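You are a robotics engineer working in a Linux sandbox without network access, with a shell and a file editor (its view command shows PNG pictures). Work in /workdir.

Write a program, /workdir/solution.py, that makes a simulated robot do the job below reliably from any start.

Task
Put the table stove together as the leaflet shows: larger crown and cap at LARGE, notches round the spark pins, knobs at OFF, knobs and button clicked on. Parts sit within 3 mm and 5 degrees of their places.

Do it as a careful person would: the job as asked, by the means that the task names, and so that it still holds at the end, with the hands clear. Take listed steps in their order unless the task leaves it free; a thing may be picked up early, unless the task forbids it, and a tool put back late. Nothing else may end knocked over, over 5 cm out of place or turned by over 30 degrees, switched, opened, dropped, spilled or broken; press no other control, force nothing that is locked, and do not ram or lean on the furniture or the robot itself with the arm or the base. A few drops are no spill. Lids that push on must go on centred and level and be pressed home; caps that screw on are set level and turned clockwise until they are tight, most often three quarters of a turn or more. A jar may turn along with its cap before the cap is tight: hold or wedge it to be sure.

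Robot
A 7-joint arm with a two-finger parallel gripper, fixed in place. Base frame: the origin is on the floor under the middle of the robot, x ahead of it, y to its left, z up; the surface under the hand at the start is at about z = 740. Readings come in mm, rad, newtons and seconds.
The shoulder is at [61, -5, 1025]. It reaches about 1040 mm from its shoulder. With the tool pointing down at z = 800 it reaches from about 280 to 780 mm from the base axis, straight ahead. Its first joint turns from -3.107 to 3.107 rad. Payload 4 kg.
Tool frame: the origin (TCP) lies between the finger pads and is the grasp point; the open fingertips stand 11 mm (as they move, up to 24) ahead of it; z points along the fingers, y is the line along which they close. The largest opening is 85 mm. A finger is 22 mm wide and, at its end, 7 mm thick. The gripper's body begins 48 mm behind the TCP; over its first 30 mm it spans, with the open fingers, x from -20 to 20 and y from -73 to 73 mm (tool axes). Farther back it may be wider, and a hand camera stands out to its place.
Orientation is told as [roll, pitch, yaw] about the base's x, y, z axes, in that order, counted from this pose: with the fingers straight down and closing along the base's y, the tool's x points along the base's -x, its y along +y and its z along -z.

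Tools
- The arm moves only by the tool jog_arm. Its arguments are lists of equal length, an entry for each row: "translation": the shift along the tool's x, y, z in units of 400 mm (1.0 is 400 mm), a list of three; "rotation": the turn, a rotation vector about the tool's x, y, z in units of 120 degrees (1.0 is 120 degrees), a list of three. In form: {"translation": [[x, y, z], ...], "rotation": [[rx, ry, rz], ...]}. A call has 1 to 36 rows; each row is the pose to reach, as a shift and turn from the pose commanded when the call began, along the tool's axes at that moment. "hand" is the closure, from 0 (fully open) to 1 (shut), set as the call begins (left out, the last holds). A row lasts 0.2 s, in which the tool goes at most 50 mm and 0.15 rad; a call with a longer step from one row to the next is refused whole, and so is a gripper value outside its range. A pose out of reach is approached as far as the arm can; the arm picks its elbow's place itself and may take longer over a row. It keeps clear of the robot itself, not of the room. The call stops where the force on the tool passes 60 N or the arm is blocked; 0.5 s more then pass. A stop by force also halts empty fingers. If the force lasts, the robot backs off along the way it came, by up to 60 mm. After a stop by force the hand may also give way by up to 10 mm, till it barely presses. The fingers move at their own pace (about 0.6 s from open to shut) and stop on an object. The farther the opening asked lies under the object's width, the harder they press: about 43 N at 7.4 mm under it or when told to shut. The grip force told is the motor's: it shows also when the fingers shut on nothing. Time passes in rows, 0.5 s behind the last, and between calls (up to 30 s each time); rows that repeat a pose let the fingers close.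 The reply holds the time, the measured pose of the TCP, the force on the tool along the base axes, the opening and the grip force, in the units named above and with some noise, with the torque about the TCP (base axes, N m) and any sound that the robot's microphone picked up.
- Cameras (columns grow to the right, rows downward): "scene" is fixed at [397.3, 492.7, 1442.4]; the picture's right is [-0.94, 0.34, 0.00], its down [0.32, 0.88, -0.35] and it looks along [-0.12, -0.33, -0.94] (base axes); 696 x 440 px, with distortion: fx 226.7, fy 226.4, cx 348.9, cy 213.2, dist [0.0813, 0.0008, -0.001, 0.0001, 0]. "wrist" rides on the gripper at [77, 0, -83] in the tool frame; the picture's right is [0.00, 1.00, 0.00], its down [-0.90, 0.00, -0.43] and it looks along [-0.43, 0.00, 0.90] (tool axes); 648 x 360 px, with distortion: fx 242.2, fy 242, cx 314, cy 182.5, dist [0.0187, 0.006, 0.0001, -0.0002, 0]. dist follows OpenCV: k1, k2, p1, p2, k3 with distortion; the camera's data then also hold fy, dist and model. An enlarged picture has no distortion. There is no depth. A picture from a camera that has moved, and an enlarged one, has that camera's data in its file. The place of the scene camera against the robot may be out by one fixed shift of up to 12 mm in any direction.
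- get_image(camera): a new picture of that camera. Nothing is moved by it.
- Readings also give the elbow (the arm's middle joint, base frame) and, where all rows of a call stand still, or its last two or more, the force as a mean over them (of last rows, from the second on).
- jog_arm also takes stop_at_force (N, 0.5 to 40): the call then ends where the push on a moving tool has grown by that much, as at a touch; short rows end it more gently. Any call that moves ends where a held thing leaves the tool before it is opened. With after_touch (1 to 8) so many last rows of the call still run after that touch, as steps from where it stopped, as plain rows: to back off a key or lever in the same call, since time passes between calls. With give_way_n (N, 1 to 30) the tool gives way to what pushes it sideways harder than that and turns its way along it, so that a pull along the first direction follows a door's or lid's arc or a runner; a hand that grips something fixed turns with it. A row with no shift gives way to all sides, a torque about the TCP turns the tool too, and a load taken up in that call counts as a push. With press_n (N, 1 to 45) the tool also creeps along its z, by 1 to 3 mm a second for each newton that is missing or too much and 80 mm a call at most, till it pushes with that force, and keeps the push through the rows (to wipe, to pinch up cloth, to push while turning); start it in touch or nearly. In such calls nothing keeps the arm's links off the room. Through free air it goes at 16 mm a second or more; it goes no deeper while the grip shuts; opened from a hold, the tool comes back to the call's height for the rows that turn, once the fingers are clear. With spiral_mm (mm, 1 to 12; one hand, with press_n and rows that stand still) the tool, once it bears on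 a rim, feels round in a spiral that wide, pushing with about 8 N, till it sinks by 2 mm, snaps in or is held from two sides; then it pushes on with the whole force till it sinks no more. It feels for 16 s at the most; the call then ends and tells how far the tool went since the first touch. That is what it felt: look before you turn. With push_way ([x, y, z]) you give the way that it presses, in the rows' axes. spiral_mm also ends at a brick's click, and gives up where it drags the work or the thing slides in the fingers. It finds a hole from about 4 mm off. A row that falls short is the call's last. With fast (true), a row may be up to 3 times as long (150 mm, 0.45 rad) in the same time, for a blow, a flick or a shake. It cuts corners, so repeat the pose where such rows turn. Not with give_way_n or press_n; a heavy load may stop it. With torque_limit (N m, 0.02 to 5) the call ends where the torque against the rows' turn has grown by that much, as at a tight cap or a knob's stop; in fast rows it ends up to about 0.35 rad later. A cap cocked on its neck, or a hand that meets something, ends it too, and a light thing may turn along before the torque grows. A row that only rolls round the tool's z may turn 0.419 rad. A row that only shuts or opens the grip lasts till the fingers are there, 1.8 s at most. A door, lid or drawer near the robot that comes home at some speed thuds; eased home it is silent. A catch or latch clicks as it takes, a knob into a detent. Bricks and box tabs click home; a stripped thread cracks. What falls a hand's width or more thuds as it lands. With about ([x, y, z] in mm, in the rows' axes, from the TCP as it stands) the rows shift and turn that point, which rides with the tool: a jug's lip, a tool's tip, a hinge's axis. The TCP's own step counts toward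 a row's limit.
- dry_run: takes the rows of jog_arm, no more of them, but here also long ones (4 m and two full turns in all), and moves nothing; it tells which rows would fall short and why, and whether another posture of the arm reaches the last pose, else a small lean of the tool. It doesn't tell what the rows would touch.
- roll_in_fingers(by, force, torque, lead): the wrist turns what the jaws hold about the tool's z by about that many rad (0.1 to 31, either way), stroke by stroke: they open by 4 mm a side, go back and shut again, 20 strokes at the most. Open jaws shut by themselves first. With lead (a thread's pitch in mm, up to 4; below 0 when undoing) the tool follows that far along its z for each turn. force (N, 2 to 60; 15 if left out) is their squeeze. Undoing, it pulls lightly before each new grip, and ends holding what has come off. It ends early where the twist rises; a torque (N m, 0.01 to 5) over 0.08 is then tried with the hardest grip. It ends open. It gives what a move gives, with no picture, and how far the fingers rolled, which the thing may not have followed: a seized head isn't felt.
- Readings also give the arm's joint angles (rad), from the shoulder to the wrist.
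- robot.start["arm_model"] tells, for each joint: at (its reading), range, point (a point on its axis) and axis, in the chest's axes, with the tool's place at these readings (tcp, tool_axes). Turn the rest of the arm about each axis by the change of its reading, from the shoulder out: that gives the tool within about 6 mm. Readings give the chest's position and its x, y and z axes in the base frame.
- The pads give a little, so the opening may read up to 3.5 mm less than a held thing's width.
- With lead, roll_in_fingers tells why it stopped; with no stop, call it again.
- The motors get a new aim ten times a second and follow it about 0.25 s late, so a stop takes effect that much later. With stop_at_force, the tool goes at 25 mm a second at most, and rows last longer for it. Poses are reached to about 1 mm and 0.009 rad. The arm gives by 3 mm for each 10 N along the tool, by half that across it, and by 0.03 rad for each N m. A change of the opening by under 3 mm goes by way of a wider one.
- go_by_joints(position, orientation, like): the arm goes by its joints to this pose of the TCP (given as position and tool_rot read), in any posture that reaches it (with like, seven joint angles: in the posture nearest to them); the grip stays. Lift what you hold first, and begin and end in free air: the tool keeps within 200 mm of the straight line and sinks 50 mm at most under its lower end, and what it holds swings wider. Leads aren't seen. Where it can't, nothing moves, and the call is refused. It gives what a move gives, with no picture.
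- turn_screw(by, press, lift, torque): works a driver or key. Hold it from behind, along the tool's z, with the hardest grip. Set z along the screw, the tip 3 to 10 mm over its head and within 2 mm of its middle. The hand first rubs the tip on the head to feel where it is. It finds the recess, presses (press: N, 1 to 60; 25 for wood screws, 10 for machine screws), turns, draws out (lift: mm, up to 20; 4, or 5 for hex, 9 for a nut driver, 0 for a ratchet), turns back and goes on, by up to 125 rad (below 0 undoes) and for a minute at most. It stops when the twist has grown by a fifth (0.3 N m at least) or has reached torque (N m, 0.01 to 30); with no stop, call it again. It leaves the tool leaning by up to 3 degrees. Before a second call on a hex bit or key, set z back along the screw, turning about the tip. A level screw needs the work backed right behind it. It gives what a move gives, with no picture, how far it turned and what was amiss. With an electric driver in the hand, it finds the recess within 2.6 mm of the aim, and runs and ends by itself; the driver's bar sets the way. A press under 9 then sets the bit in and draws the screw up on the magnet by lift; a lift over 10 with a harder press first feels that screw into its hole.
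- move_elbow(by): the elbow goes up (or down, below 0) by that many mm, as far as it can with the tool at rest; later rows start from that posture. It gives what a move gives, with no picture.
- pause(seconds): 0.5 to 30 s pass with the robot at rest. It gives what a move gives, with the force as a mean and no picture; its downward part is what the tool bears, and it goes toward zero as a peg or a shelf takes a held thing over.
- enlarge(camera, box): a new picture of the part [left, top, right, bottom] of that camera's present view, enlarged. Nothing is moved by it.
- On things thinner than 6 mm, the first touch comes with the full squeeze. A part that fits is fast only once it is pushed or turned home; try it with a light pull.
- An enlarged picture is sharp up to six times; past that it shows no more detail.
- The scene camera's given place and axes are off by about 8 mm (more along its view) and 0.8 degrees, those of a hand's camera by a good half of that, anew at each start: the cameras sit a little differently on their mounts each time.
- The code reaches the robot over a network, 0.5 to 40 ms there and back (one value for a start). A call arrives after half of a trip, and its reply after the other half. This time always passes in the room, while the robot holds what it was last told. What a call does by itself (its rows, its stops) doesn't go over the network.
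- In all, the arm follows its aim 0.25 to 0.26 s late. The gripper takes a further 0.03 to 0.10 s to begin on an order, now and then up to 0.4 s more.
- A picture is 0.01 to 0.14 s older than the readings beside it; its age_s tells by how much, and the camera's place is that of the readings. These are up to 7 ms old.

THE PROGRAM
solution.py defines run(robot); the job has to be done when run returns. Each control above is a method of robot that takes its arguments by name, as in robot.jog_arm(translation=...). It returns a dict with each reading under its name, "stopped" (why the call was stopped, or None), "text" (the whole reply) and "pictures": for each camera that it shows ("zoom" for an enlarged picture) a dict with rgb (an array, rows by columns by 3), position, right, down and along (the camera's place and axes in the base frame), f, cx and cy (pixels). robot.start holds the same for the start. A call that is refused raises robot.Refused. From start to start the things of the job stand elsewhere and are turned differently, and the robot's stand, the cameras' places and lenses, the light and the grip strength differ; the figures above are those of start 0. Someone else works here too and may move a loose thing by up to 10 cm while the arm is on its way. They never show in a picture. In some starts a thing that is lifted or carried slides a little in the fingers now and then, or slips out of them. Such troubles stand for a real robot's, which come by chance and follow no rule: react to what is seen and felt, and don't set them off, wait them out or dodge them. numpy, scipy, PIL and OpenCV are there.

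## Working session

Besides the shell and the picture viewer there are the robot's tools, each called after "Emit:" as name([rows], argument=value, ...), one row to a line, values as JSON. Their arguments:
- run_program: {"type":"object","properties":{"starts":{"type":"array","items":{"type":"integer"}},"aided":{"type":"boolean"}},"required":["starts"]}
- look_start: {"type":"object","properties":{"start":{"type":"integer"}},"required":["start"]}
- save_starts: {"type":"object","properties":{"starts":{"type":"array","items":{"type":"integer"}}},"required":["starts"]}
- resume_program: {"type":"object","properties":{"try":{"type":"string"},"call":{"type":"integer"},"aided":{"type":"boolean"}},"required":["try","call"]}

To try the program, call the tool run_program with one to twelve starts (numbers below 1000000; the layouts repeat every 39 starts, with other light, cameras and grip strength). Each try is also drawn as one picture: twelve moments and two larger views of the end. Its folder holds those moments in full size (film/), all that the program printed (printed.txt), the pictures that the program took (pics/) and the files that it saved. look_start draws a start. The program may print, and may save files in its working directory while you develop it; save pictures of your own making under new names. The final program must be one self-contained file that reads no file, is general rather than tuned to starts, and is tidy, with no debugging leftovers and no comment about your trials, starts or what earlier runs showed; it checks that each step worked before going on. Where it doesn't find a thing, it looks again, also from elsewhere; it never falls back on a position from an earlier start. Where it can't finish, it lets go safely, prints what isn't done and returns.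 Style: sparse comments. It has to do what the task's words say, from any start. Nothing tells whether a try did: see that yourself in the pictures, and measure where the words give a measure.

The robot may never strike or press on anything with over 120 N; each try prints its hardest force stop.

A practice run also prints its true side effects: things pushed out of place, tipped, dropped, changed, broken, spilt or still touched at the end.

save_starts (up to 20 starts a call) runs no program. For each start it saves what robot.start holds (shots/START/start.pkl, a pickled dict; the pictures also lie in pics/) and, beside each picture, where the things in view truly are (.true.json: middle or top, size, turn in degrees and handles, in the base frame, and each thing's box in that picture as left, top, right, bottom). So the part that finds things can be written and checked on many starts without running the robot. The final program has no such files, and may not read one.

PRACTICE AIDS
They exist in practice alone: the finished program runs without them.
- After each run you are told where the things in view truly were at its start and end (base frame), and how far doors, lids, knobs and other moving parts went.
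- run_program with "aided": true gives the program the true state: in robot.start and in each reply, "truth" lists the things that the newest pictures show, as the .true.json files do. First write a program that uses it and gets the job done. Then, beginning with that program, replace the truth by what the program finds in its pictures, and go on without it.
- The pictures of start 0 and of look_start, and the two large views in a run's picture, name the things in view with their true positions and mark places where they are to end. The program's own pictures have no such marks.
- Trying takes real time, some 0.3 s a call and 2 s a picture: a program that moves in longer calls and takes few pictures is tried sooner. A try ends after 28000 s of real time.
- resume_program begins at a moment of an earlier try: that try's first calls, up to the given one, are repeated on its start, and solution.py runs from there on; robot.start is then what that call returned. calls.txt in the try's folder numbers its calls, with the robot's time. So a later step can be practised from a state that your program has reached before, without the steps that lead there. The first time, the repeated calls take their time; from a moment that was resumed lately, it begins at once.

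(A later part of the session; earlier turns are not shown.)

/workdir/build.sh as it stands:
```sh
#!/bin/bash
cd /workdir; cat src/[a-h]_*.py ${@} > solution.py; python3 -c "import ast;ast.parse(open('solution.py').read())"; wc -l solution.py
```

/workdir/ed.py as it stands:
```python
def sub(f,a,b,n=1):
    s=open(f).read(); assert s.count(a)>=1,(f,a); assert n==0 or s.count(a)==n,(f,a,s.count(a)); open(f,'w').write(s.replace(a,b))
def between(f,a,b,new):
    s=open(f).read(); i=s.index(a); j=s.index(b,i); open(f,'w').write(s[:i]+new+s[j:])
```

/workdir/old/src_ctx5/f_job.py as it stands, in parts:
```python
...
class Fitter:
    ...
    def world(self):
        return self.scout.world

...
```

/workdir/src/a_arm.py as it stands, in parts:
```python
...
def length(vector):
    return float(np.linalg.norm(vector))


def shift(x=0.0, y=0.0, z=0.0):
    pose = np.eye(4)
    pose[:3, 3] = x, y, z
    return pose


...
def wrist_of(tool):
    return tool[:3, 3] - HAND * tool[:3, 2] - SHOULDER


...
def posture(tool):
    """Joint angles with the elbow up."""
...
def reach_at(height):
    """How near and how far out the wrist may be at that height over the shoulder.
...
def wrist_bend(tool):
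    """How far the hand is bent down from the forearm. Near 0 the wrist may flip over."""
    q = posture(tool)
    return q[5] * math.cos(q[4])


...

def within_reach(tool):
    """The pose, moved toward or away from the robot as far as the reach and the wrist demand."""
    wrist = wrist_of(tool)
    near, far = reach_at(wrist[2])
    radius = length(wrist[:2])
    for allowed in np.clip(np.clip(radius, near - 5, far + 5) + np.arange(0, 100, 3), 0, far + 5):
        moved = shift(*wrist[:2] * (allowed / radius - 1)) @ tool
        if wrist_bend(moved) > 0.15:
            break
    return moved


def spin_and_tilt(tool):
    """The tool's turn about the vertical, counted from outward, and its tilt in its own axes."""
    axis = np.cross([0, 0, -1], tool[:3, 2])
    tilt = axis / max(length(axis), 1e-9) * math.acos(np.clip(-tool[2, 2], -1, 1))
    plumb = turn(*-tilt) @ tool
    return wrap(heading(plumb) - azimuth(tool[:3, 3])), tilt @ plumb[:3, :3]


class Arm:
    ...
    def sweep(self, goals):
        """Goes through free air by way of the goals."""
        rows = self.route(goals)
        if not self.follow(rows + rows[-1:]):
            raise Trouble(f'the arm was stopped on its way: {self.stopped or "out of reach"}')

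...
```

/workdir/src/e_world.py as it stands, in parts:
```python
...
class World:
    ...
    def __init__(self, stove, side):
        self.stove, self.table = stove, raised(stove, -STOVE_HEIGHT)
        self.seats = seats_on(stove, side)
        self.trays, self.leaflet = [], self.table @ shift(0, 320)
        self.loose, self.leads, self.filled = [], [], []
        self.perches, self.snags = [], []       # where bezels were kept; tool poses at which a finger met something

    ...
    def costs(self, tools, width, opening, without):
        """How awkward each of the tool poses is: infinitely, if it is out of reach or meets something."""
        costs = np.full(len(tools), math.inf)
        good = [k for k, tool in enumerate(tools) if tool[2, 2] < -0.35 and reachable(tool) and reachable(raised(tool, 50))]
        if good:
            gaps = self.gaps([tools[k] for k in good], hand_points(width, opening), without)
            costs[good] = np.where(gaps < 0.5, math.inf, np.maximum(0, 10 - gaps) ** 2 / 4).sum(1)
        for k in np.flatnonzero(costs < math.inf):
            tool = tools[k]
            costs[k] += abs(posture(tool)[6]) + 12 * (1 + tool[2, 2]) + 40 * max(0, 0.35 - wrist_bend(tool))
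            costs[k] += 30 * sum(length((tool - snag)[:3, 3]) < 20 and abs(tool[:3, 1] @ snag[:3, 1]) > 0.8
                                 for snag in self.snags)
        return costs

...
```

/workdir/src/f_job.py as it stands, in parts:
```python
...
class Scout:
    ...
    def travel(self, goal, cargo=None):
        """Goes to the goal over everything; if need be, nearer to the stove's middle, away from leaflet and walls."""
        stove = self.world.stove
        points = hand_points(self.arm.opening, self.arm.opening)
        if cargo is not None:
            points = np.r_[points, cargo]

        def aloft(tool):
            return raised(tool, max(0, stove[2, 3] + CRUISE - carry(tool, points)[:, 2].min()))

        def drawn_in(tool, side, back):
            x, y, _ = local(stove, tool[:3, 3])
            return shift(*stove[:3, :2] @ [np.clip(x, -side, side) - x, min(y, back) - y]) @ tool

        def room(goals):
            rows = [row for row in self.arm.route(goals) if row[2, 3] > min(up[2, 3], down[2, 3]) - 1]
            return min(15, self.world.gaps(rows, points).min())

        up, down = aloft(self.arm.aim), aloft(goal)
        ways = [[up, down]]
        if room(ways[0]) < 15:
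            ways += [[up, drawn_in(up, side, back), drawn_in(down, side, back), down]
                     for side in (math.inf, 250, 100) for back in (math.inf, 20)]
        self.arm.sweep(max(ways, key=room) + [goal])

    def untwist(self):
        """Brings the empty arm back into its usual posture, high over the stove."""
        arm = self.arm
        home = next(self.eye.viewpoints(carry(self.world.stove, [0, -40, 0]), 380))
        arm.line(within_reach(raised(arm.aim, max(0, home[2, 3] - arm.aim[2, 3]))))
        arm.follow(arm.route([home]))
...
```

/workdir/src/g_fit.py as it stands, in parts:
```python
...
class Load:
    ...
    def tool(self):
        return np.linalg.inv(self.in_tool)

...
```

```bash
cd /workdir; for s in 126 127 128 129; do echo == $s; grep ">>>" runs/033_start$s/log.txt | cut -c5-150 | uniq -c; done
```

```text
== 126
      1 filled drip pan 63
      1 filled drip pan 81
      1 search large crown stray
      1 TOPPLE large crown gap (-246, -77) to [-234.  -74.  -18.] tilt 71 call 122
      1 Trying again: the arm was stopped on its way: out of reach.
      1 search large crown level
      1 Trying again: the arm was stopped on its way: out of reach.
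      1 untwist 147
      1 search large crown level
      1 Trying again: the arm was stopped on its way: out of reach.
      1 untwist 162
      1 search large crown level
      1 Trying again: the arm was stopped on its way: out of reach.
      1 search large crown level
      1 Trying again: the arm was stopped on its way: out of reach.
      1 untwist 189
      1 search large crown level
      1 Trying again: the arm was stopped on its way: out of reach.
      1 untwist 204
      1 search large crown level
      1 Trying again: the arm was stopped on its way: out of reach.
      1 untwist 219
      1 search large crown level
      1 Trying again: the arm was stopped on its way: out of reach.
      1 untwist 234
      1 search large crown level
      1 Trying again: the arm was stopped on its way: out of reach.
      1 search large crown level
      1 Trying again: the arm was stopped on its way: out of reach.
      1 GIVEN UP the large crown could not be seated
      1 untwist 260
      1 search small crown stray
      1 TOPPLE small crown stove (-166, -45) to [-132.  -46.   13.] tilt 17 call 290
      1 filled small crown 312
      1 topple failed something is in the way at the small cap
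      1 search small cap level
      1 filled small cap 341
      1 filled pan support 359
      1 filled pan support 377
      1 filled knob bezel 399
      1 filled knob bezel 420
      1 search knob stray
      1 TOPPLE knob tray (424, 94) to [400. 100. -38.] tilt 137 call 452
      1 put down leaning 27 call 475
      1 filled knob 500
      1 search knob stray
      1 TOPPLE knob tray (367, -4) to [406. -30. -34.] tilt 88 call 541
      1 put down leaning 18 call 563
      1 filled knob 591
      1 search spark button stray
      1 TOPPLE spark button tray (280, 1) to [289.  27. -41.] tilt 90 call 619
      1 put down leaning 19 call 641
      1 filled spark button 665
      1 The stove is put together.
== 127
      1 filled drip pan 60
      1 filled drip pan 78
      1 search large crown level
      1 TOPPLE large crown tray (496, -94) to [ 500. -142.  -40.] tilt 0 call 99
      1 filled large crown 117
      1 search small crown misses
      1 TOPPLE small crown tray (-385, -23) to [-373.  -21.  -26.] tilt 90 call 160
      4 search small crown misses
      1 search small crown stray
      1 put down leaning 7 call 288
      1 filled small crown 311
      1 search large cap level
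      1 TOPPLE large cap gap (-245, -64) to [-258.  -86.  -37.] tilt 180 call 331
      1 put down leaning 75 call 352
      1 filled large cap 374
      1 search small cap level
      1 TOPPLE small cap tray (278, 70) to [318.  67. -44.] tilt 180 call 394
      1 put down leaning 75 call 416
      1 filled small cap 439
      1 filled pan support 457
      1 filled pan support 475
      1 search knob bezel stray
      1 filled knob bezel 504
      1 filled knob bezel 521
      1 search knob stray
      1 TOPPLE knob tray (-448, -100) to [-442.  -82.  -38.] tilt 137 call 553
      1 put down leaning 27 call 574
      1 filled knob 601
      1 untwist 605
      1 search knob stray
      1 TOPPLE knob gap (-253, 37) to [-274.   29.  -38.] tilt 137 call 647
      1 Trying again: the arm was stopped on its way: out of reach.
      1 untwist 660
      1 search knob level
      1 Trying again: the arm was stopped on its way: out of reach.
      1 search knob level
      1 Trying again: the arm was stopped on its way: out of reach.
      1 untwist 689
      1 search knob level
      1 Trying again: the arm was stopped on its way: out of reach.
      1 untwist 704
      1 search knob level
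      1 Trying again: the arm was stopped on its way: out of reach.
      1 untwist 719
      1 search knob level
      1 Trying again: the arm was stopped on its way: out of reach.
      1 untwist 734
      1 search knob level
      1 Trying again: the arm was stopped on its way: out of reach.
      1 untwist 749
      1 search knob level
      1 Trying again: the arm was stopped on its way: out of reach.
      1 untwist 764
      1 search knob level
      1 Trying again: the arm was stopped on its way: out of reach.
      1 untwist 779
      1 search knob level
      1 put down leaning 41 call 803
      1 GIVEN UP the knob could not be seated
      1 search spark button stray
      1 TOPPLE spark button tray (-353, 9) to [-327.   28.  -41.] tilt 90 call 832
      1 put down leaning 25 call 854
      1 filled spark button 879
      1 The stove is put together.
== 128
      1 Trying again: something is in the way at the drip pan.
      1 search drip pan level
      1 filled drip pan 71
      1 filled drip pan 90
      1 search large crown stray
      1 TOPPLE large crown tray (395, -125) to [ 385. -101.  -41.] tilt 180 call 123
      1 put down leaning 67 call 145
      1 search large crown stray
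      1 filled large crown 181
      1 search small crown stray
      1 TOPPLE small crown tray (387, -126) to [ 385. -103.  -41.] tilt 180 call 220
      1 put down leaning 67 call 242
      1 Trying again: the arm was stopped on its way: stopped in row 3: the held thing left the tool; the commanded pose is now the measured one.
      1 search small crown stray
      1 filled small crown 293
      1 search large cap level
      1 TOPPLE large cap tray (-337, 114) to [-334.  105.  -45.] tilt 180 call 313
      1 Trying again: the arm was stopped on its way: out of reach.
      1 untwist 326
      1 search large cap level
      1 Trying again: the arm was stopped on its way: out of reach.
      1 untwist 341
      1 search large cap level
      1 Trying again: the arm was stopped on its way: out of reach.
      1 untwist 356
      1 search large cap level
      1 Trying again: the arm was stopped on its way: out of reach.
      1 untwist 371
      1 search large cap level
      1 Trying again: the arm was stopped on its way: out of reach.
      1 untwist 386
      1 search large cap level
      1 Trying again: the arm was stopped on its way: out of reach.
      1 untwist 401
      1 search large cap level
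      1 Trying again: the arm was stopped on its way: out of reach.
      1 untwist 416
      1 search large cap level
      1 Trying again: something is in the way at the large cap.
      1 search large cap level
      1 Trying again: the arm was stopped on its way: out of reach.
      1 untwist 447
      1 search large cap level
      1 Trying again: the arm was stopped on its way: out of reach.
      1 GIVEN UP the large cap could not be seated
      1 untwist 461
      1 search small cap level
      1 TOPPLE small cap tray (344, -43) to [318.  -4. -41.] tilt 169 call 481
      1 put down leaning 83 call 503
      1 filled small cap 525
      1 Trying again: the arm was stopped on its way: stopped in row 3: the held thing left the tool; the commanded pose is now the measured one.
      1 search pan support level
      1 filled pan support 558
      1 filled pan support 576
      1 Trying again: the arm was stopped on its way: stopped in row 6: the held thing left the tool; the commanded pose is now the measured one.
      1 search knob bezel level
      1 filled knob bezel 619
      1 filled knob bezel 640
      1 search knob stray
      1 TOPPLE knob tray (330, 31) to [353.  22. -39.] tilt 137 call 674
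      1 put down leaning 27 call 696
      1 filled knob 721
      1 filled knob 742
      1 search spark button stray
      1 TOPPLE spark button gap (250, -65) to [ 236. -123.  -46.] tilt 87 call 771
      1 dragged spark button [ 290.63 -290.61  748.39]
      1 dragged spark button [ 285.59 -294.05  748.39]
      1 put down leaning 34 call 816
      1 filled spark button 841
      1 The stove is put together.
== 129
      1 filled drip pan 56
      1 filled drip pan 76
      1 filled large crown 96
      1 search small crown misses
      2 search small crown level
      1 TOPPLE small crown back (33, 182) to [ -5. 182. -45.] tilt 0 call 158
      1 Trying again: the small crown has moved.
      1 search small crown level
      1 filled small crown 188
      1 search large cap level
      1 TOPPLE large cap gap (-244, 33) to [-263.   38.  -41.] tilt 171 call 208
      1 Trying again: the arm was stopped on its way: out of reach.
      1 untwist 221
      1 search large cap level
      1 Trying again: the arm was stopped on its way: out of reach.
      1 untwist 236
      1 search large cap level
      1 Trying again: the arm was stopped on its way: out of reach.
      1 untwist 251
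      1 search large cap level
      1 Trying again: the arm was stopped on its way: out of reach.
      1 untwist 266
      1 search large cap level
      1 Trying again: the arm was stopped on its way: out of reach.
      1 untwist 281
      1 search large cap level
      1 Trying again: the arm was stopped on its way: out of reach.
      1 search large cap level
      1 Trying again: the arm was stopped on its way: out of reach.
      1 untwist 308
      1 search large cap level
      1 Trying again: the arm was stopped on its way: out of reach.
      1 untwist 323
      1 search large cap level
      1 Trying again: the arm was stopped on its way: out of reach.
      1 untwist 338
      1 search large cap level
      1 Trying again: the arm was stopped on its way: out of reach.
      1 GIVEN UP the large cap could not be seated
      1 untwist 352
      1 search small cap misses
      1 TOPPLE small cap gap (238, 63) to [232.  64. -29.] tilt 90 call 407
      1 search small cap stray
      1 put down leaning 17 call 439
      1 filled small cap 462
      1 filled pan support 480
      1 filled pan support 498
      1 filled knob bezel 520
      1 filled knob bezel 537
      1 search knob level
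      1 TOPPLE knob tray (-379, -101) to [-387. -130.  -39.] tilt 0 call 558
      1 filled knob 577
      1 search knob level
      1 TOPPLE knob tray (-288, 129) to [-270.  142.  -39.] tilt 0 call 597
      1 filled knob 620
      1 search spark button stray
      1 TOPPLE spark button tray (-493, -65) to [-484.  -72.  -42.] tilt 90 call 649
      1 put down leaning 25 call 671
      1 filled spark button 695
      1 The stove is put together.
```

```bash
cd /workdir && for s in 126 127 128 129; do echo == $s; grep -m1 "out of reach\.$" -B6 -A2 runs/033_start$s/log.txt | cut -c1-420; done
```

```text
== 126
  125 jog {'translation': 12} [183.7 545.5 919.7] [ 1.17  0.92 -0.73  1.06  0.74  1.58  0.61] [ 0.  -1.   0.1] 69.4 0.1 
  127 jog {'translation': 19} [188.3 543.1 920.8] [ 1.02  0.87 -0.47  1.03  0.11  1.44 -1.05] [ 0.4  0.3 -0.1] 69.4 0.0 
  128 jog {'translation': 2} [188.7 543.4 921. ] [ 1.01  0.85 -0.45  1.06  0.09  1.41 -1.12] [-0.3  0.6 -0.4] 69.4 0.1 
129 stray3 large crown score 0.69 sight 1.00 swell 0.0 [ 0.1 -0.1  0.1 -0.  -0.1  0.2] [186.  543.4 772.7] lean 70.6 TRUE d=[ 0.  -0.3  0. ] yaw 99 tilt 71
  130 jog {'translation': 4, 'hand': 0.1941176470588235} [188.6 543.4 921. ] [ 1.01  0.85 -0.45  1.06  0.09  1.41 -1.12] [-0.2  0.8  0.5] 69.4 0.0 
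  131 jog {'translation': 22} [176.9 549.9 904.6] [ 1.35  1.19 -0.03  0.38  0.02  2.05 -0.2 ] [ 0.2  0.1 -0.7] 69.4 0.2  out of reach, approached as far as the arm can: row 10 (row 10: joint 6 at its end (1 is at the shoulder); short by 2.0 mm and 0.105 rad)
>>> Trying again: the arm was stopped on its way: out of reach.
  132 jog {'translation': 2} [178.  549.3 925.3] [ 1.32  1.16 -0.21  0.4   0.17  2.05 -0.24] [ 0.2 -0.2  0.3] 69.4 0.0 
  133 jog {'translation': 7} [165.  489.2 956.2] [ 1.13  0.45 -0.33  1.62  0.18  0.94 -0.16] [-0.5  0.4  0.7] 69.4 0.1 
== 127
  650 jog {'translation': 12} [440.9 399.9 901.3] [ 0.86  0.82 -0.16  1.14  0.35  1.38  0.83] [ 0.1 -0.3  0. ] 44.5 0.0 
  652 jog {'translation': 19} [438.  402.5 902.8] [ 0.77  0.81  0.15  1.13 -0.33  1.4  -0.76] [-0.2 -0.6  0.8] 44.5 0.0 
  653 jog {'translation': 2} [436.6 402.3 902.6] [ 0.77  0.8   0.17  1.16 -0.35  1.37 -0.82] [-0.3 -0.3  0.9] 44.5 0.1 
654 stray3 knob score 0.79 sight 1.00 swell -0.7 [ 0.1 -0.   0.1 -0.  -0.  -0. ] [439.5 402.1 765.2] lean 136.2 TRUE d=[ 0.6 -0.2  0.2] yaw -180 tilt 137
  655 jog {'translation': 4, 'hand': 0.48} [436.7 402.2 902.4] [ 0.77  0.8   0.17  1.16 -0.35  1.37 -0.82] [-0.6 -0.1 -0.5] 44.5 0.1 
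  656 jog {'translation': 27} [432.3 413.7 894.6] [ 0.85  1.21 -0.06  0.39  0.1   2.05  0.08] [0.7 0.3 0.2] 44.5 0.0  out of reach, approached as far as the arm can: row 14 (row 14: joint 6 at its end (1 is at the shoulder); short by 2.0 mm and 0.105 rad)
>>> Trying again: the arm was stopped on its way: out of reach.
  657 jog {'translation': 2} [431.  412.2 904.8] [0.87 1.18 0.06 0.42 0.01 2.05 0.11] [-0.1  0.6  0.2] 44.5 0.0  out of reach, approached as far as the arm can: row 2 (row 2: joint 6 at its end (1 is at the shoulder); short by 9.0 mm and 0.0 rad)
  658 jog {'translation': 6} [427.4 405.5 928.9] [ 0.89  1.12  0.15  0.47 -0.06  2.05  0.14] [ 0.4  0.7 -0.1] 44.5 0.0  out of reach, approached as far as the arm can: row 1 (row 1: joint 6 at its end (1 is at the shoulder); short by 5.0 mm and 0.017 rad)
== 128
  316 jog {'translation': 12} [569.5 265.1 905.5] [ 0.3   0.98 -0.78  1.    0.8   1.6   0.61] [-0.7 -0.3  0.5] 72.1 0.0 
  318 jog {'translation': 19} [571.4 259.7 905.8] [ 0.13  0.94 -0.57  0.97  0.21  1.46 -1.1 ] [ 0.4 -0.2  0.2] 72.1 0.0 
  319 jog {'translation': 2} [572.5 259.2 905.8] [ 0.12  0.93 -0.55  1.    0.19  1.42 -1.17] [ 0.  -0.1  0.2] 72.1 0.1 
320 stray3 large cap score 0.87 sight 1.00 swell -0.1 [ 0.1  0.2  0.9 -0.6 -0.3  0. ] [569.5 261.  755.9] lean 179.3 TRUE d=[-0.6 -0.   0.3] yaw -0 tilt 180
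  321 jog {'translation': 4, 'hand': 0.15999999999999992} [572.4 259.2 905.6] [ 0.12  0.93 -0.56  1.    0.19  1.42 -1.17] [-1.1  0.3  0.1] 72.1 0.1 
  322 jog {'translation': 24} [564.6 260.2 893.3] [ 0.56  1.22  0.25  0.35 -0.11  2.05  0.26] [ 0.  -0.4 -0.7] 72.1 0.0  out of reach, approached as far as the arm can: row 15 (row 15: joint 6 at its end (1 is at the shoulder); short by 3.0 mm and 0.105 rad)
>>> Trying again: the arm was stopped on its way: out of reach.
  323 jog {'translation': 2} [563.5 258.4 902.8] [ 0.54  1.2   0.12  0.37 -0.01  2.05  0.23] [-0.5 -0.8  0.3] 72.1 0.2  out of reach, approached as far as the arm can: row 2 (row 2: joint 6 at its end (1 is at the shoulder); short by 10.0 mm and 0.0 rad)
  324 jog {'translation': 6} [552.7 253.  938.1] [ 0.56  1.11  0.19  0.45 -0.05  2.05  0.25] [-0.2 -0.3 -0.2] 72.1 0.0  out of reach, approached as far as the arm can: row 2 (row 2: joint 6 at its end (1 is at the shoulder); short by 26.0 mm and 0.017 rad)
== 129
  211 jog {'translation': 12} [486.5 347.4 909.6] [ 1.    0.81  0.41  1.15 -0.05  1.35  1.09] [ 0.4 -0.9  0.6] 72.0 0.0 
  213 jog {'translation': 19} [489.8 342.9 908.9] [ 0.87  0.87  0.7   1.13 -0.68  1.55 -0.53] [-0.2  0.2  0.5] 72.0 0.1 
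  214 jog {'translation': 2} [490.  342.5 909. ] [ 0.87  0.86  0.71  1.16 -0.7   1.52 -0.6 ] [0.8 0.1 0.1] 72.0 0.0 
215 stray3 large cap score 0.86 sight 1.00 swell 0.3 [ 0.1 -0.4  1.4 -1.1  0.  -0.6] [486.9 344.2 759.4] lean 170.6 TRUE d=[-0.1  0.3 -0.2] yaw -0 tilt 171
  216 jog {'translation': 4, 'hand': 0.15999999999999992} [490.  342.5 908.9] [ 0.87  0.86  0.71  1.16 -0.7   1.53 -0.6 ] [-0.3  0.  -0.5] 72.0 0.1 
  217 jog {'translation': 19} [488.5 345.8 891.7] [ 0.71  1.21  0.12  0.41 -0.06  2.05  0.05] [-0.3  0.1  0.9] 72.0 0.0  out of reach, approached as far as the arm can: row 11 (row 11: joint 6 at its end (1 is at the shoulder); short by 2.0 mm and 0.087 rad)
>>> Trying again: the arm was stopped on its way: out of reach.
  218 jog {'translation': 2} [487.7 345.3 899.7] [ 0.71  1.18  0.12  0.44 -0.06  2.04  0.05] [0.5 0.4 0.2] 72.0 0.1  out of reach, approached as far as the arm can: row 1 (row 1: joint 6 at its end (1 is at the shoulder); short by 3.0 mm and 0.0 rad)
  219 jog {'translation': 6} [481.4 341.5 919.8] [ 0.71  1.14  0.08  0.47 -0.03  2.05  0.04] [-0.7  0.7  0.7] 72.0 0.0  out of reach, approached as far as the arm can: row 1 (row 1: joint 6 at its end (1 is at the shoulder); short by 11.0 mm and 0.0 rad)
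```

```bash
cd /workdir && cat > e1.py <<'EOF'
from ed import *
f='src/a_arm.py'
between(f,"def within_reach(","def spin_and_tilt(",'''def within_reach(tool):
    """The pose, moved toward or away from the robot as far as the reach and the wrist demand."""
    wrist = wrist_of(tool)
    near, far = reach_at(wrist[2])
    radius = length(wrist[:2])
    way = 1 if wrist_bend(tool) < 1 else -1
    for allowed in np.clip(np.clip(radius, near - 5, far + 5) + way * np.arange(0, 100, 3), near - 5, far + 5):
        moved = shift(*wrist[:2] * (allowed / radius - 1)) @ tool
        if wrist_bend(moved) > 0.15 and posture(moved)[5] < 1.99:
            break
    return moved


''')
f='src/e_world.py'
sub(f,"""            costs[k] += 30 * sum(length((tool - snag)[:3, 3]) < 20 and abs(tool[:3, 1] @ snag[:3, 1]) > 0.8
                                 for snag in self.snags)
""","""            costs[k] += sum(30 + 30 * (tool[:3, 2] @ snag[:3, 2] > 0.98) for snag in self.snags
                            if length((tool - snag)[:2, 3]) < 20 and abs(tool[:3, 1] @ snag[:3, 1]) > 0.8)
""")
sub(f,"# where bezels were kept; tool poses at which a finger met something","# where bezels were kept; tool poses that the arm failed to get to")
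f='src/f_job.py'
sub(f,"""        self.arm.sweep(max(ways, key=room) + [goal])
""","""        try:
            self.arm.sweep(max(ways, key=room) + [goal])
        except Trouble:
            if 'left the tool' not in str(self.arm.stopped):
                self.world.snags.append(goal)
            raise
""")
EOF
python3 e1.py; sed -n '/TOPPLE small crown/,/filled small crown/p' runs/033_start127/log.txt | grep "stray\|>>>" | cut -c1-190 | head -60
```

```text
>>> TOPPLE small crown tray (-385, -23) to [-373.  -21.  -26.] tilt 90 call 160
164 stray1 small crown score 0.72 sight 1.00 swell 0.0 [-0.1 -0.1  0.1 -0.1  0.4  0.4] [439.   26.5 828.3] lean 174.8 TRUE d=[   9.1 -219.7    5.4] yaw -122 tilt 0
165 stray1 small crown score 0.48 sight 1.00 swell 0.0 [ 0.  -0.1 -0.1 -0.  -0.1 -0.1] [429.9 242.3 819.8] lean 77.8 TRUE d=[  4.3 -12.8   8.9] yaw -165 tilt 0
166 stray1 small crown score 0.50 sight 1.00 swell 0.0 [ 0.  -0.  -0.  -0.   0.1  0. ] [430.  241.9 820.5] lean 78.0 TRUE d=[  4.5 -13.3   9.5] yaw -164 tilt 0
167 stray1 small crown score 0.51 sight 1.00 swell 0.0 [ 0.1 -0.2 -0.2 -0.1  0.1 -0.4] [429.9 242.2 820. ] lean 78.0 TRUE d=[  4.4 -13.    9.1] yaw -165 tilt 0
168 stray1 small crown score 0.39 sight 1.00 swell 0.0 [-0.   0.   0.  -0.1  0.2 -0.4] [421.9 260.7 790.8] lean 69.7 TRUE d=[ -4.9   5.6 -18.8] yaw -174 tilt 0
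169 stray1 small crown score 0.41 sight 1.00 swell 0.0 [ 0.1 -0.  -0.1 -0.2 -0.2  0.2] [430.2  22.8 793.1] lean 164.7 TRUE d=[  -1.  -224.6  -29.5] yaw -180 tilt 0
170 stray1 small crown score 0.68 sight 1.00 swell 0.0 [-0.1 -0.2 -0.  -0.   0.  -0.1] [ 340.5 -113.5  759.8] lean 109.5 TRUE d=[ -88.6 -350.1  -56.6] yaw -31 tilt 0
171 stray1 small crown score 0.41 sight 0.86 swell 0.0 [ 0.7  1.  -0.1 -0.3  0.   0. ] [302.  -88.6 761.1] lean 65.1 TRUE d=[-126.7 -343.6  -47.7] yaw 96 tilt 0
178 stray3 small crown score 0.41 sight 1.00 swell 0.0 [ 0.  -0.   0.  -0.  -0.1  0.1] [436.1  26.5 812.2] lean 173.3 TRUE d=[   5.9 -219.8  -10.7] yaw -122 tilt 0
185 stray3 small crown score 0.29 sight 1.00 swell 0.0 [-0.3 -0.3 -0.   0.  -0.  -0.1] [334.3 -91.8 760. ] lean 73.5 TRUE d=[ -94.7 -347.4  -50.2] yaw -7 tilt 0
192 stray3 small crown score 0.26 sight 1.00 swell 0.0 [-0.  -0.1  0.1 -0.2 -0.  -0.2] [437.5 239.9 847.8] lean 149.3 TRUE d=[ 4.2 -3.3 26.2] yaw -51 tilt 0
199 stray3 small crown score 0.25 sight 1.00 swell 0.0 [-0.8  0.  -0.  -0.4  2.3 -0.3] [432.5 238.  846.5] lean 151.3 TRUE d=[ 3.  -3.2 24.8] yaw -165 tilt 0
>>> search small crown misses
203 stray1 small crown score 0.37 sight 1.00 swell 0.0 [ 0.2  0.  -0.1 -0.1  0.  -0. ] [ 380.9 -166.3  756.3] lean 71.6 TRUE d=[ -57.4 -410.6  -53.6] yaw 172 tilt 0
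204 stray1 small crown score 0.53 sight 1.00 swell 0.0 [ 0.   0.   0.  -0.2  0.  -0. ] [ 593.4 -382.1  764.9] lean 102.7 TRUE d=[ 154.8 -626.2  -50.3] yaw -18 tilt 0
211 stray3 small crown score 0.42 sight 1.00 swell 0.0 [-0.1 -0.  -0.   0.   0.  -0.4] [ 573.6 -380.9  764.9] lean 89.6 TRUE d=[ 154.4 -628.8  -48. ] yaw -100 tilt 0
>>> search small crown misses
214 stray1 small crown score 0.34 sight 1.00 swell 0.0 [-0.   0.1 -0.1 -0.1 -0.1  0.1] [ 284.1 -150.3  760.8] lean 140.7 TRUE d=[-143.1 -402.4  -60. ] yaw -129 tilt 0
215 stray1 small crown score 0.29 sight 1.00 swell 0.0 [-0.5  0.  -0.  -0.  -0.5 -0.1] [ 299.2 -129.9  771.4] lean 127.7 TRUE d=[-129.5 -383.8  -47.8] yaw -179 tilt 0
>>> search small crown misses
218 stray1 small crown score 0.53 sight 0.81 swell 0.0 [-0.1  0.1 -0.1  0.1  0.  -0.1] [444.6   0.6 776.6] lean 88.6 TRUE d=[   9.4 -237.6  -36.2] yaw -144 tilt 0
219 stray1 small crown score 0.53 sight 0.74 swell 0.0 [-0.4  0.3 -0.4  1.4 -1.5  0.2] [437.   17.7 801.4] lean 87.3 TRUE d=[   2.6 -219.8  -11.1] yaw -150 tilt 0
220 stray1 small crown score 0.48 sight 0.62 swell 0.0 [-0.   0.  -0.2 -0.8  1.2  0.3] [427.6  42.7 833.3] lean 97.3 TRUE d=[  -5.8 -194.4   19.1] yaw -148 tilt 0
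221 stray1 small crown score 0.58 sight 1.00 swell 0.0 [-0.   0.5 -0.  -0.  -0.   0. ] [218.4 185.1 743.1] lean 63.2 TRUE d=[-219.6  -60.9  -65.4] yaw 15 tilt 0
222 stray1 small crown score 0.41 sight 1.00 swell 0.0 [ 0.3  0.2  0.7  2.6  3.1 -0.1] [266.5 -64.8 821.2] lean 104.5 TRUE d=[-152.9 -310.7    5.7] yaw -4 tilt 0
223 stray1 small crown score 0.28 sight 1.00 swell 0.0 [-0.1  0.2 -0.1 -0.1  0.5 -0.1] [220.3 151.1 745. ] lean 63.5 TRUE d=[-217.7  -95.2  -63.5] yaw 12 tilt 0
224 stray1 small crown score 0.59 sight 1.00 swell 0.0 [-0.   0.1  0.   0.   0.  -0. ] [261.5 232.7 824.2] lean 105.4 TRUE d=[-157.8  -13.2    8.6] yaw -177 tilt 0
225 stray1 small crown score 0.59 sight 1.00 swell 0.0 [ 0.  -0.2  0.   0.   0.   0. ] [195.2  49.6 755.4] lean 58.2 TRUE d=[-242.3 -196.4  -52.4] yaw 12 tilt 0
231 stray3 small crown score 0.29 sight 1.00 swell 0.0 [ 2.3 -0.3 -0.2 -0.  -0.4  0.4] [194.1  49.7 753.3] lean 57.8 TRUE d=[-243.4 -196.4  -54.4] yaw 12 tilt 0
238 stray3 small crown score 0.26 sight 1.00 swell 0.0 [ 0.1 -0.1  0.  -0.  -0.   0.5] [262.  218.3 819. ] lean 109.1 TRUE d=[-157.6  -27.5    2.7] yaw 4 tilt 0
245 stray3 small crown score 0.19 sight 1.00 swell 0.0 [ 0.1  0.1 -0.   1.   0.2 -0.2] [212.  188.  777.8] lean 91.1 TRUE d=[-227.   -58.   -35.4] yaw -95 tilt 0
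252 stray3 small crown score 0.39 sight 1.00 swell 0.0 [-0.   0.   0.   0.1  0.1 -0.2] [436.1  26.5 811.5] lean 173.5 TRUE d=[   6.  -219.8  -11.4] yaw -150 tilt 0
>>> search small crown misses
256 stray1 small crown score 0.55 sight 1.00 swell 0.0 [-0.2 -0.   0.1 -0.   0.  -0.3] [392.9 503.2 765.9] lean 91.2 TRUE d=[ 1.1 -0.  -2.3] yaw -5 tilt 90
257 stray1 small crown score 0.39 sight 1.00 swell 0.0 [ 0.1 -0.7  0.9  2.1 -1.1  0.1] [387.9 518.4 759.2] lean 68.8 TRUE d=[14.2 10.5 -5.2] yaw -101 tilt 90
258 stray1 small crown score 0.65 sight 1.00 swell 0.0 [ 0.1 -0.2  0.  -0.   0.  -0. ] [388.5 547.3 773.7] lean 65.7 TRUE d=[14.6 39.3  9.8] yaw -66 tilt 90
259 stray1 small crown score 0.54 sight 1.00 swell 0.0 [ 0.8  0.2 -1.2  0.2 -0.7 -0.5] [426.3 450.8 791.8] lean 55.1 TRUE d=[ 36.1 -53.2  29.5] yaw 64 tilt 90
266 stray3 small crown score 0.29 sight 1.00 swell 0.0 [-1.5 -1.   1.2 -0.2  4.7 -0.3] [388.9 546.3 775.5] lean 70.4 TRUE d=[15.4 38.3 10.9] yaw -67 tilt 90
273 stray3 small crown score 0.73 sight 1.00 swell 0.0 [-1.5  0.2  1.5  0.4 -1.4  0.2] [391.3 503.4 767.3] lean 89.8 TRUE d=[-0.4  0.2 -0.7] yaw 1 tilt 90
>>> search small crown stray
>>> put down leaning 7 call 288
295 stray3 small crown score 0.96 sight 1.00 swell -0.0 [-0.  -0.1  0.2  0.   0.1 -0.3] [ 413.1 -221.1  743.5] lean 0.0 TRUE d=[ 0.1 -0.1 -0.5] yaw -0 tilt 0
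>>> filled small crown 311
```

```bash
cd /workdir && grep -m1 "in the way at the drip pan" -B9 runs/033_start128/log.txt | cut -c1-260; echo; grep -m1 "in the way at the large cap" -B6 runs/033_start128/log.txt | cut -c1-260; echo;  grep -m1 "small crown has moved" -B9 runs/033_start129/log.txt | cut -c1-260; echo; grep -m1 "in the way at the small cap" -B6 runs/033_start126/log.txt | cut -c1-260
```

```text
  44 jog {'translation': 9} [323.  352.7 908.3] [ 1.07  0.36  0.19  1.93 -0.1   0.69  0.09] [0.1 0.9 0.1] 85.0 0.0 
45 recognise<examine drip pan score 1.00 sight 1.00 swell -0.3 [0.  0.  0.  0.1 0.  0. ] [360.6 400.9 745.1] lean 1.0 TRUE d=[-0.3  0.8  1.1] yaw -0 tilt 0
  46 jog {'translation': 4, 'hand': 0.8} [323.3 352.6 908.2] [ 1.07  0.36  0.18  1.93 -0.1   0.69  0.1 ] [ 0.3  0.3 -0.3] 16.4 0.1 
  47 jog {'translation': 11} [415.2 418.6 825.1] [ 0.76  0.9  -0.1   1.2  -0.03  1.2   1.1 ] [ 0.1 -0.1  0. ] 16.4 0.0 
48 measure<approach drip pan score 0.95 sight 1.00 swell -0.3 [ 0.1  0.6 -0.2 -0.9 -0.3  0. ] [360.7 401.5 744.9] lean 0.2 TRUE d=[-0.2  1.5  0.9] yaw 0 tilt 0
48 measure<approach drip pan score 0.90 sight 0.91 swell -0.3 [-0.  0.  0. -0.  0.  0.] [360.7 401.5 744.9] lean 0.2 TRUE d=[-0.2  1.5  0.9] yaw 0 tilt 0
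48 measure<approach drip pan score 0.85 sight 0.90 swell -0.2 [-0.  -0.   0.8 -0.   0.  -0. ] [360.7 401.4 744.8] lean 0.0 TRUE d=[-0.3  1.4  0.8] yaw 0 tilt 0
  49 jog {'translation': 2} [415.2 420.6 820. ] [ 0.78  0.91 -0.09  1.19 -0.02  1.21  1.09] [-0.1 -0.8  0.6] 16.4 0.0 
  50 jog {'translation': 9, 'stop_at_force': 4} [415.4 420.1 784.6] [ 0.77  0.96 -0.09  1.22 -0.01  1.13  1.09] [-0.5 -0.2  0.3] 16.4 0.1 stopped in row 9: the force on the tool changed by as much a
>>> Trying again: something is in the way at the drip pan.

  426 jog {'translation': 4, 'hand': 0.15999999999999992} [572.  259.6 904.6] [ 0.31  0.87 -0.09  1.02 -0.17  1.42 -0.95] [-0.5  0.2  0.2] 72.1 0.1 
  427 jog {'translation': 24} [569.2 266.  881.3] [0.87 1.11 0.38 0.78 0.23 1.66 1.  ] [-1.2  0.5  0.8] 72.1 0.1 
  428 jog {'translation': 3} [568.8 266.4 817.5] [0.89 1.16 0.36 0.89 0.25 1.49 0.98] [ 0.3  0.2 -0.5] 72.1 0.1 
429 measure<approach large cap score 0.82 sight 1.00 swell 0.2 [ 0.4 -0.4  0.3 -0.2  0.4 -0. ] [569.8 261.4 755.2] lean 179.3 TRUE d=[-0.3  0.3 -0.4] yaw 0 tilt 180
  430 jog {'translation': 2} [569.1 267.1 812. ] [0.89 1.17 0.36 0.89 0.25 1.49 0.97] [-0.7  0.7 -0.4] 72.1 0.0 
  431 jog {'translation': 9, 'stop_at_force': 4} [568.7 266.8 769.7] [0.89 1.23 0.34 0.9  0.25 1.43 0.94] [-0.7 -0.6  0.2] 72.1 0.7 stopped in row 9: the force on the tool changed by as much a
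>>> Trying again: something is in the way at the large cap.

>>> search small crown level
>>> TOPPLE small crown back (33, 182) to [ -5. 182. -45.] tilt 0 call 158
  159 jog {'translation': 4} [582.7  79.8 868.7] [ 0.61  0.67  0.73  1.7  -0.63  0.83  0.54] [ 0.2 -0.4  0.4] 60.3 0.0 
160 recognise<examine small crown score 1.00 sight 1.00 swell -0.1 [ 0.   0.   0.4  0.1 -0.1 -0. ] [641.2  91.  740.2] lean 0.1 TRUE d=[0.2 0.  0.2] yaw -0 tilt 0
  161 jog {'translation': 4, 'hand': 0.28823529411764703} [582.6  79.6 868.7] [ 0.61  0.67  0.73  1.7  -0.63  0.83  0.54] [ 1.3 -0.5  0.3] 60.3 0.0 
  162 jog {'translation': 5} [639.5  92.3 821.2] [ 0.61  0.9   0.79  1.48 -0.73  0.92  0.19] [-0.1  0.3  0.5] 60.3 0.1 
163 measure<approach small crown score 0.50 sight 1.00 swell -0.1 [-0.  0.  0.  0.  0. -0.] [641.2  91.  740.2] lean 0.1 TRUE d=[ -3.8 -60.    0.2] yaw 1 tilt 0
163 measure<approach small crown score 0.01 sight 1.00 swell -0.0 [ 0.3  0.7  0.  -0.   0.   0. ] [640.9  91.7 740.2] lean 0.1 TRUE d=[ -4.1 -59.3   0.2] yaw 1 tilt 0
163 measure<approach small crown score 0.01 sight 1.00 swell 0.0 [ 0.2  0.9  0.  -0.  -0.   0.2] [640.8  91.8 740.2] lean 0.0 TRUE d=[ -4.2 -59.2   0.2] yaw 1 tilt 0
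>>> Trying again: the small crown has moved.

  317 jog {'translation': 3} [636.5 175.2 819.4] [ 0.42  0.88 -0.3   1.55  1.17  0.95  1.01] [-0.4  1.  -0.6] 63.5 0.0 
318 measure<approach small cap score 0.93 sight 1.00 swell -0.1 [-0.3 -0.8  0.5 -0.5 -1.1  0. ] [640.5 171.8 743.6] lean 0.8 TRUE d=[-0.6 -1.2 -0.8] yaw 0 tilt 0
318 measure<approach small cap score 0.87 sight 1.00 swell -0.1 [-0. -0. -0.  0. -0.  0.] [640.5 171.8 743.6] lean 0.8 TRUE d=[-0.6 -1.2 -0.8] yaw 0 tilt 0
318 measure<approach small cap score 0.82 sight 1.00 swell 0.8 [-0.4  0.1  0.2 -0.  -0.  -0. ] [640.1 171.9 743.7] lean 0.0 TRUE d=[-0.9 -1.1 -0.7] yaw 0 tilt 0
  319 jog {'translation': 2} [636.6 175.4 815.1] [ 0.43  0.89 -0.29  1.56  1.19  0.94  0.99] [ 0.2 -1.1  0.5] 63.5 0.0 
  320 jog {'translation': 10, 'stop_at_force': 4} [636.4 175.3 773.5] [ 0.45  0.96 -0.25  1.57  1.24  0.88  0.91] [0.9 0.1 1.2] 63.5 0.1 stopped in row 10: the force on the tool changed by as much 
>>> topple failed something is in the way at the small cap
```

```bash
cd /workdir && grep -m1 "in the way at the drip pan" -A16 runs/033_start128/log.txt | cut -c1-220; ./build.sh src/x_dev.py src/x_topple.py
```

```text
>>> Trying again: something is in the way at the drip pan.
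  51 jog {'translation': 2} [415.2 419.8 804.7] [ 0.77  0.93 -0.09  1.21 -0.01  1.17  1.08] [ 0.2 -0.2 -0.3] 16.4 0.1 
  52 jog {'translation': 13} [374.8 372.4 958.3] [ 0.97  0.39  0.15  1.69 -0.08  0.9   0.07] [ 0.4 -0.1 -0.3] 16.4 0.1 
54 recognise<examine drip pan score 1.00 sight 1.00 swell -0.2 [ 0.   0.   0.   0.1  0.  -0. ] [386.7 385.2 745.2] lean 0.1 TRUE d=[-0.3  1.2  1.2] yaw -0 tilt 0
>>> search drip pan level
  55 jog {'translation': 3} [346.7 338.  907.8] [ 0.99  0.37  0.16  1.92 -0.1   0.69  0.1 ] [ 0.  -0.2 -0.2] 16.4 0.0 
56 recognise<examine drip pan score 1.00 sight 1.00 swell -0.2 [ 0.  -0.   0.   0.4  0.1 -0.1] [386.6 385.  745.2] lean 1.4 TRUE d=[-0.3  0.9  1.2] yaw 0 tilt 0
  57 jog {'translation': 4, 'hand': 0.8} [346.9 338.  907.6] [ 0.99  0.37  0.16  1.91 -0.1   0.7   0.1 ] [ 0.  -0.3  0. ] 16.4 0.0 
  58 jog {'translation': 7} [329.7 397.2 826. ] [1.15 0.63 0.11 1.78 0.15 0.68 0.2 ] [ 0.3 -0.6  0. ] 16.4 0.0 
59 measure<approach drip pan score 0.93 sight 1.00 swell -0.3 [-0.   0.5 -0.3 -0.9 -0.9 -0. ] [386.5 385.5 744.9] lean 0.1 TRUE d=[-0.5  1.5  0.9] yaw 0 tilt 0
59 measure<approach drip pan score 0.86 sight 0.92 swell -0.3 [ 0.  0.  0. -0. -0.  0.] [386.5 385.5 744.9] lean 0.1 TRUE d=[-0.5  1.5  0.9] yaw 0 tilt 0
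59 measure<approach drip pan score 0.85 sight 0.92 swell -0.2 [ 0.1 -0.1  0.7 -0.  -0.   0. ] [386.6 385.4 744.6] lean 0.0 TRUE d=[-0.4  1.4  0.6] yaw 0 tilt 0
  60 jog {'translation': 2} [330.4 397.1 819.8] [1.18 0.65 0.13 1.78 0.17 0.67 0.17] [-0.5  0.2 -0.4] 16.4 0.1 
  61 jog {'translation': 9, 'stop_at_force': 4} [330.1 396.3 775.8] [1.18 0.73 0.13 1.81 0.18 0.56 0.15] [ 0.5 -0.3 -0.1] 16.4 0.0 
  62 jog {'translation': 4, 'hand': 1.0} [330.2 396.8 776.2] [1.18 0.73 0.14 1.81 0.18 0.56 0.14] [-0.8 -0.1 -0.2] 4.6 37.1 
63 pick<fill drip pan score 0.86 sight 0.74 swell -0.7 [ 0.9 -0.8  0.1 -0.2  0.   0. ] [386.8 386.4 744.6] lean 0.1 TRUE d=[-0.2  1.4  0.6] yaw -0 tilt 0
63 pick<fill drip pan score 0.87 sight 0.74 swell -0.7 [ 0.   0.   0.1  0.  -0.  -0. ] [386.8 386.4 744.7] lean 0.1 TRUE d=[-0.2  1.4  0.7] yaw 0 tilt 0
1950 solution.py
```

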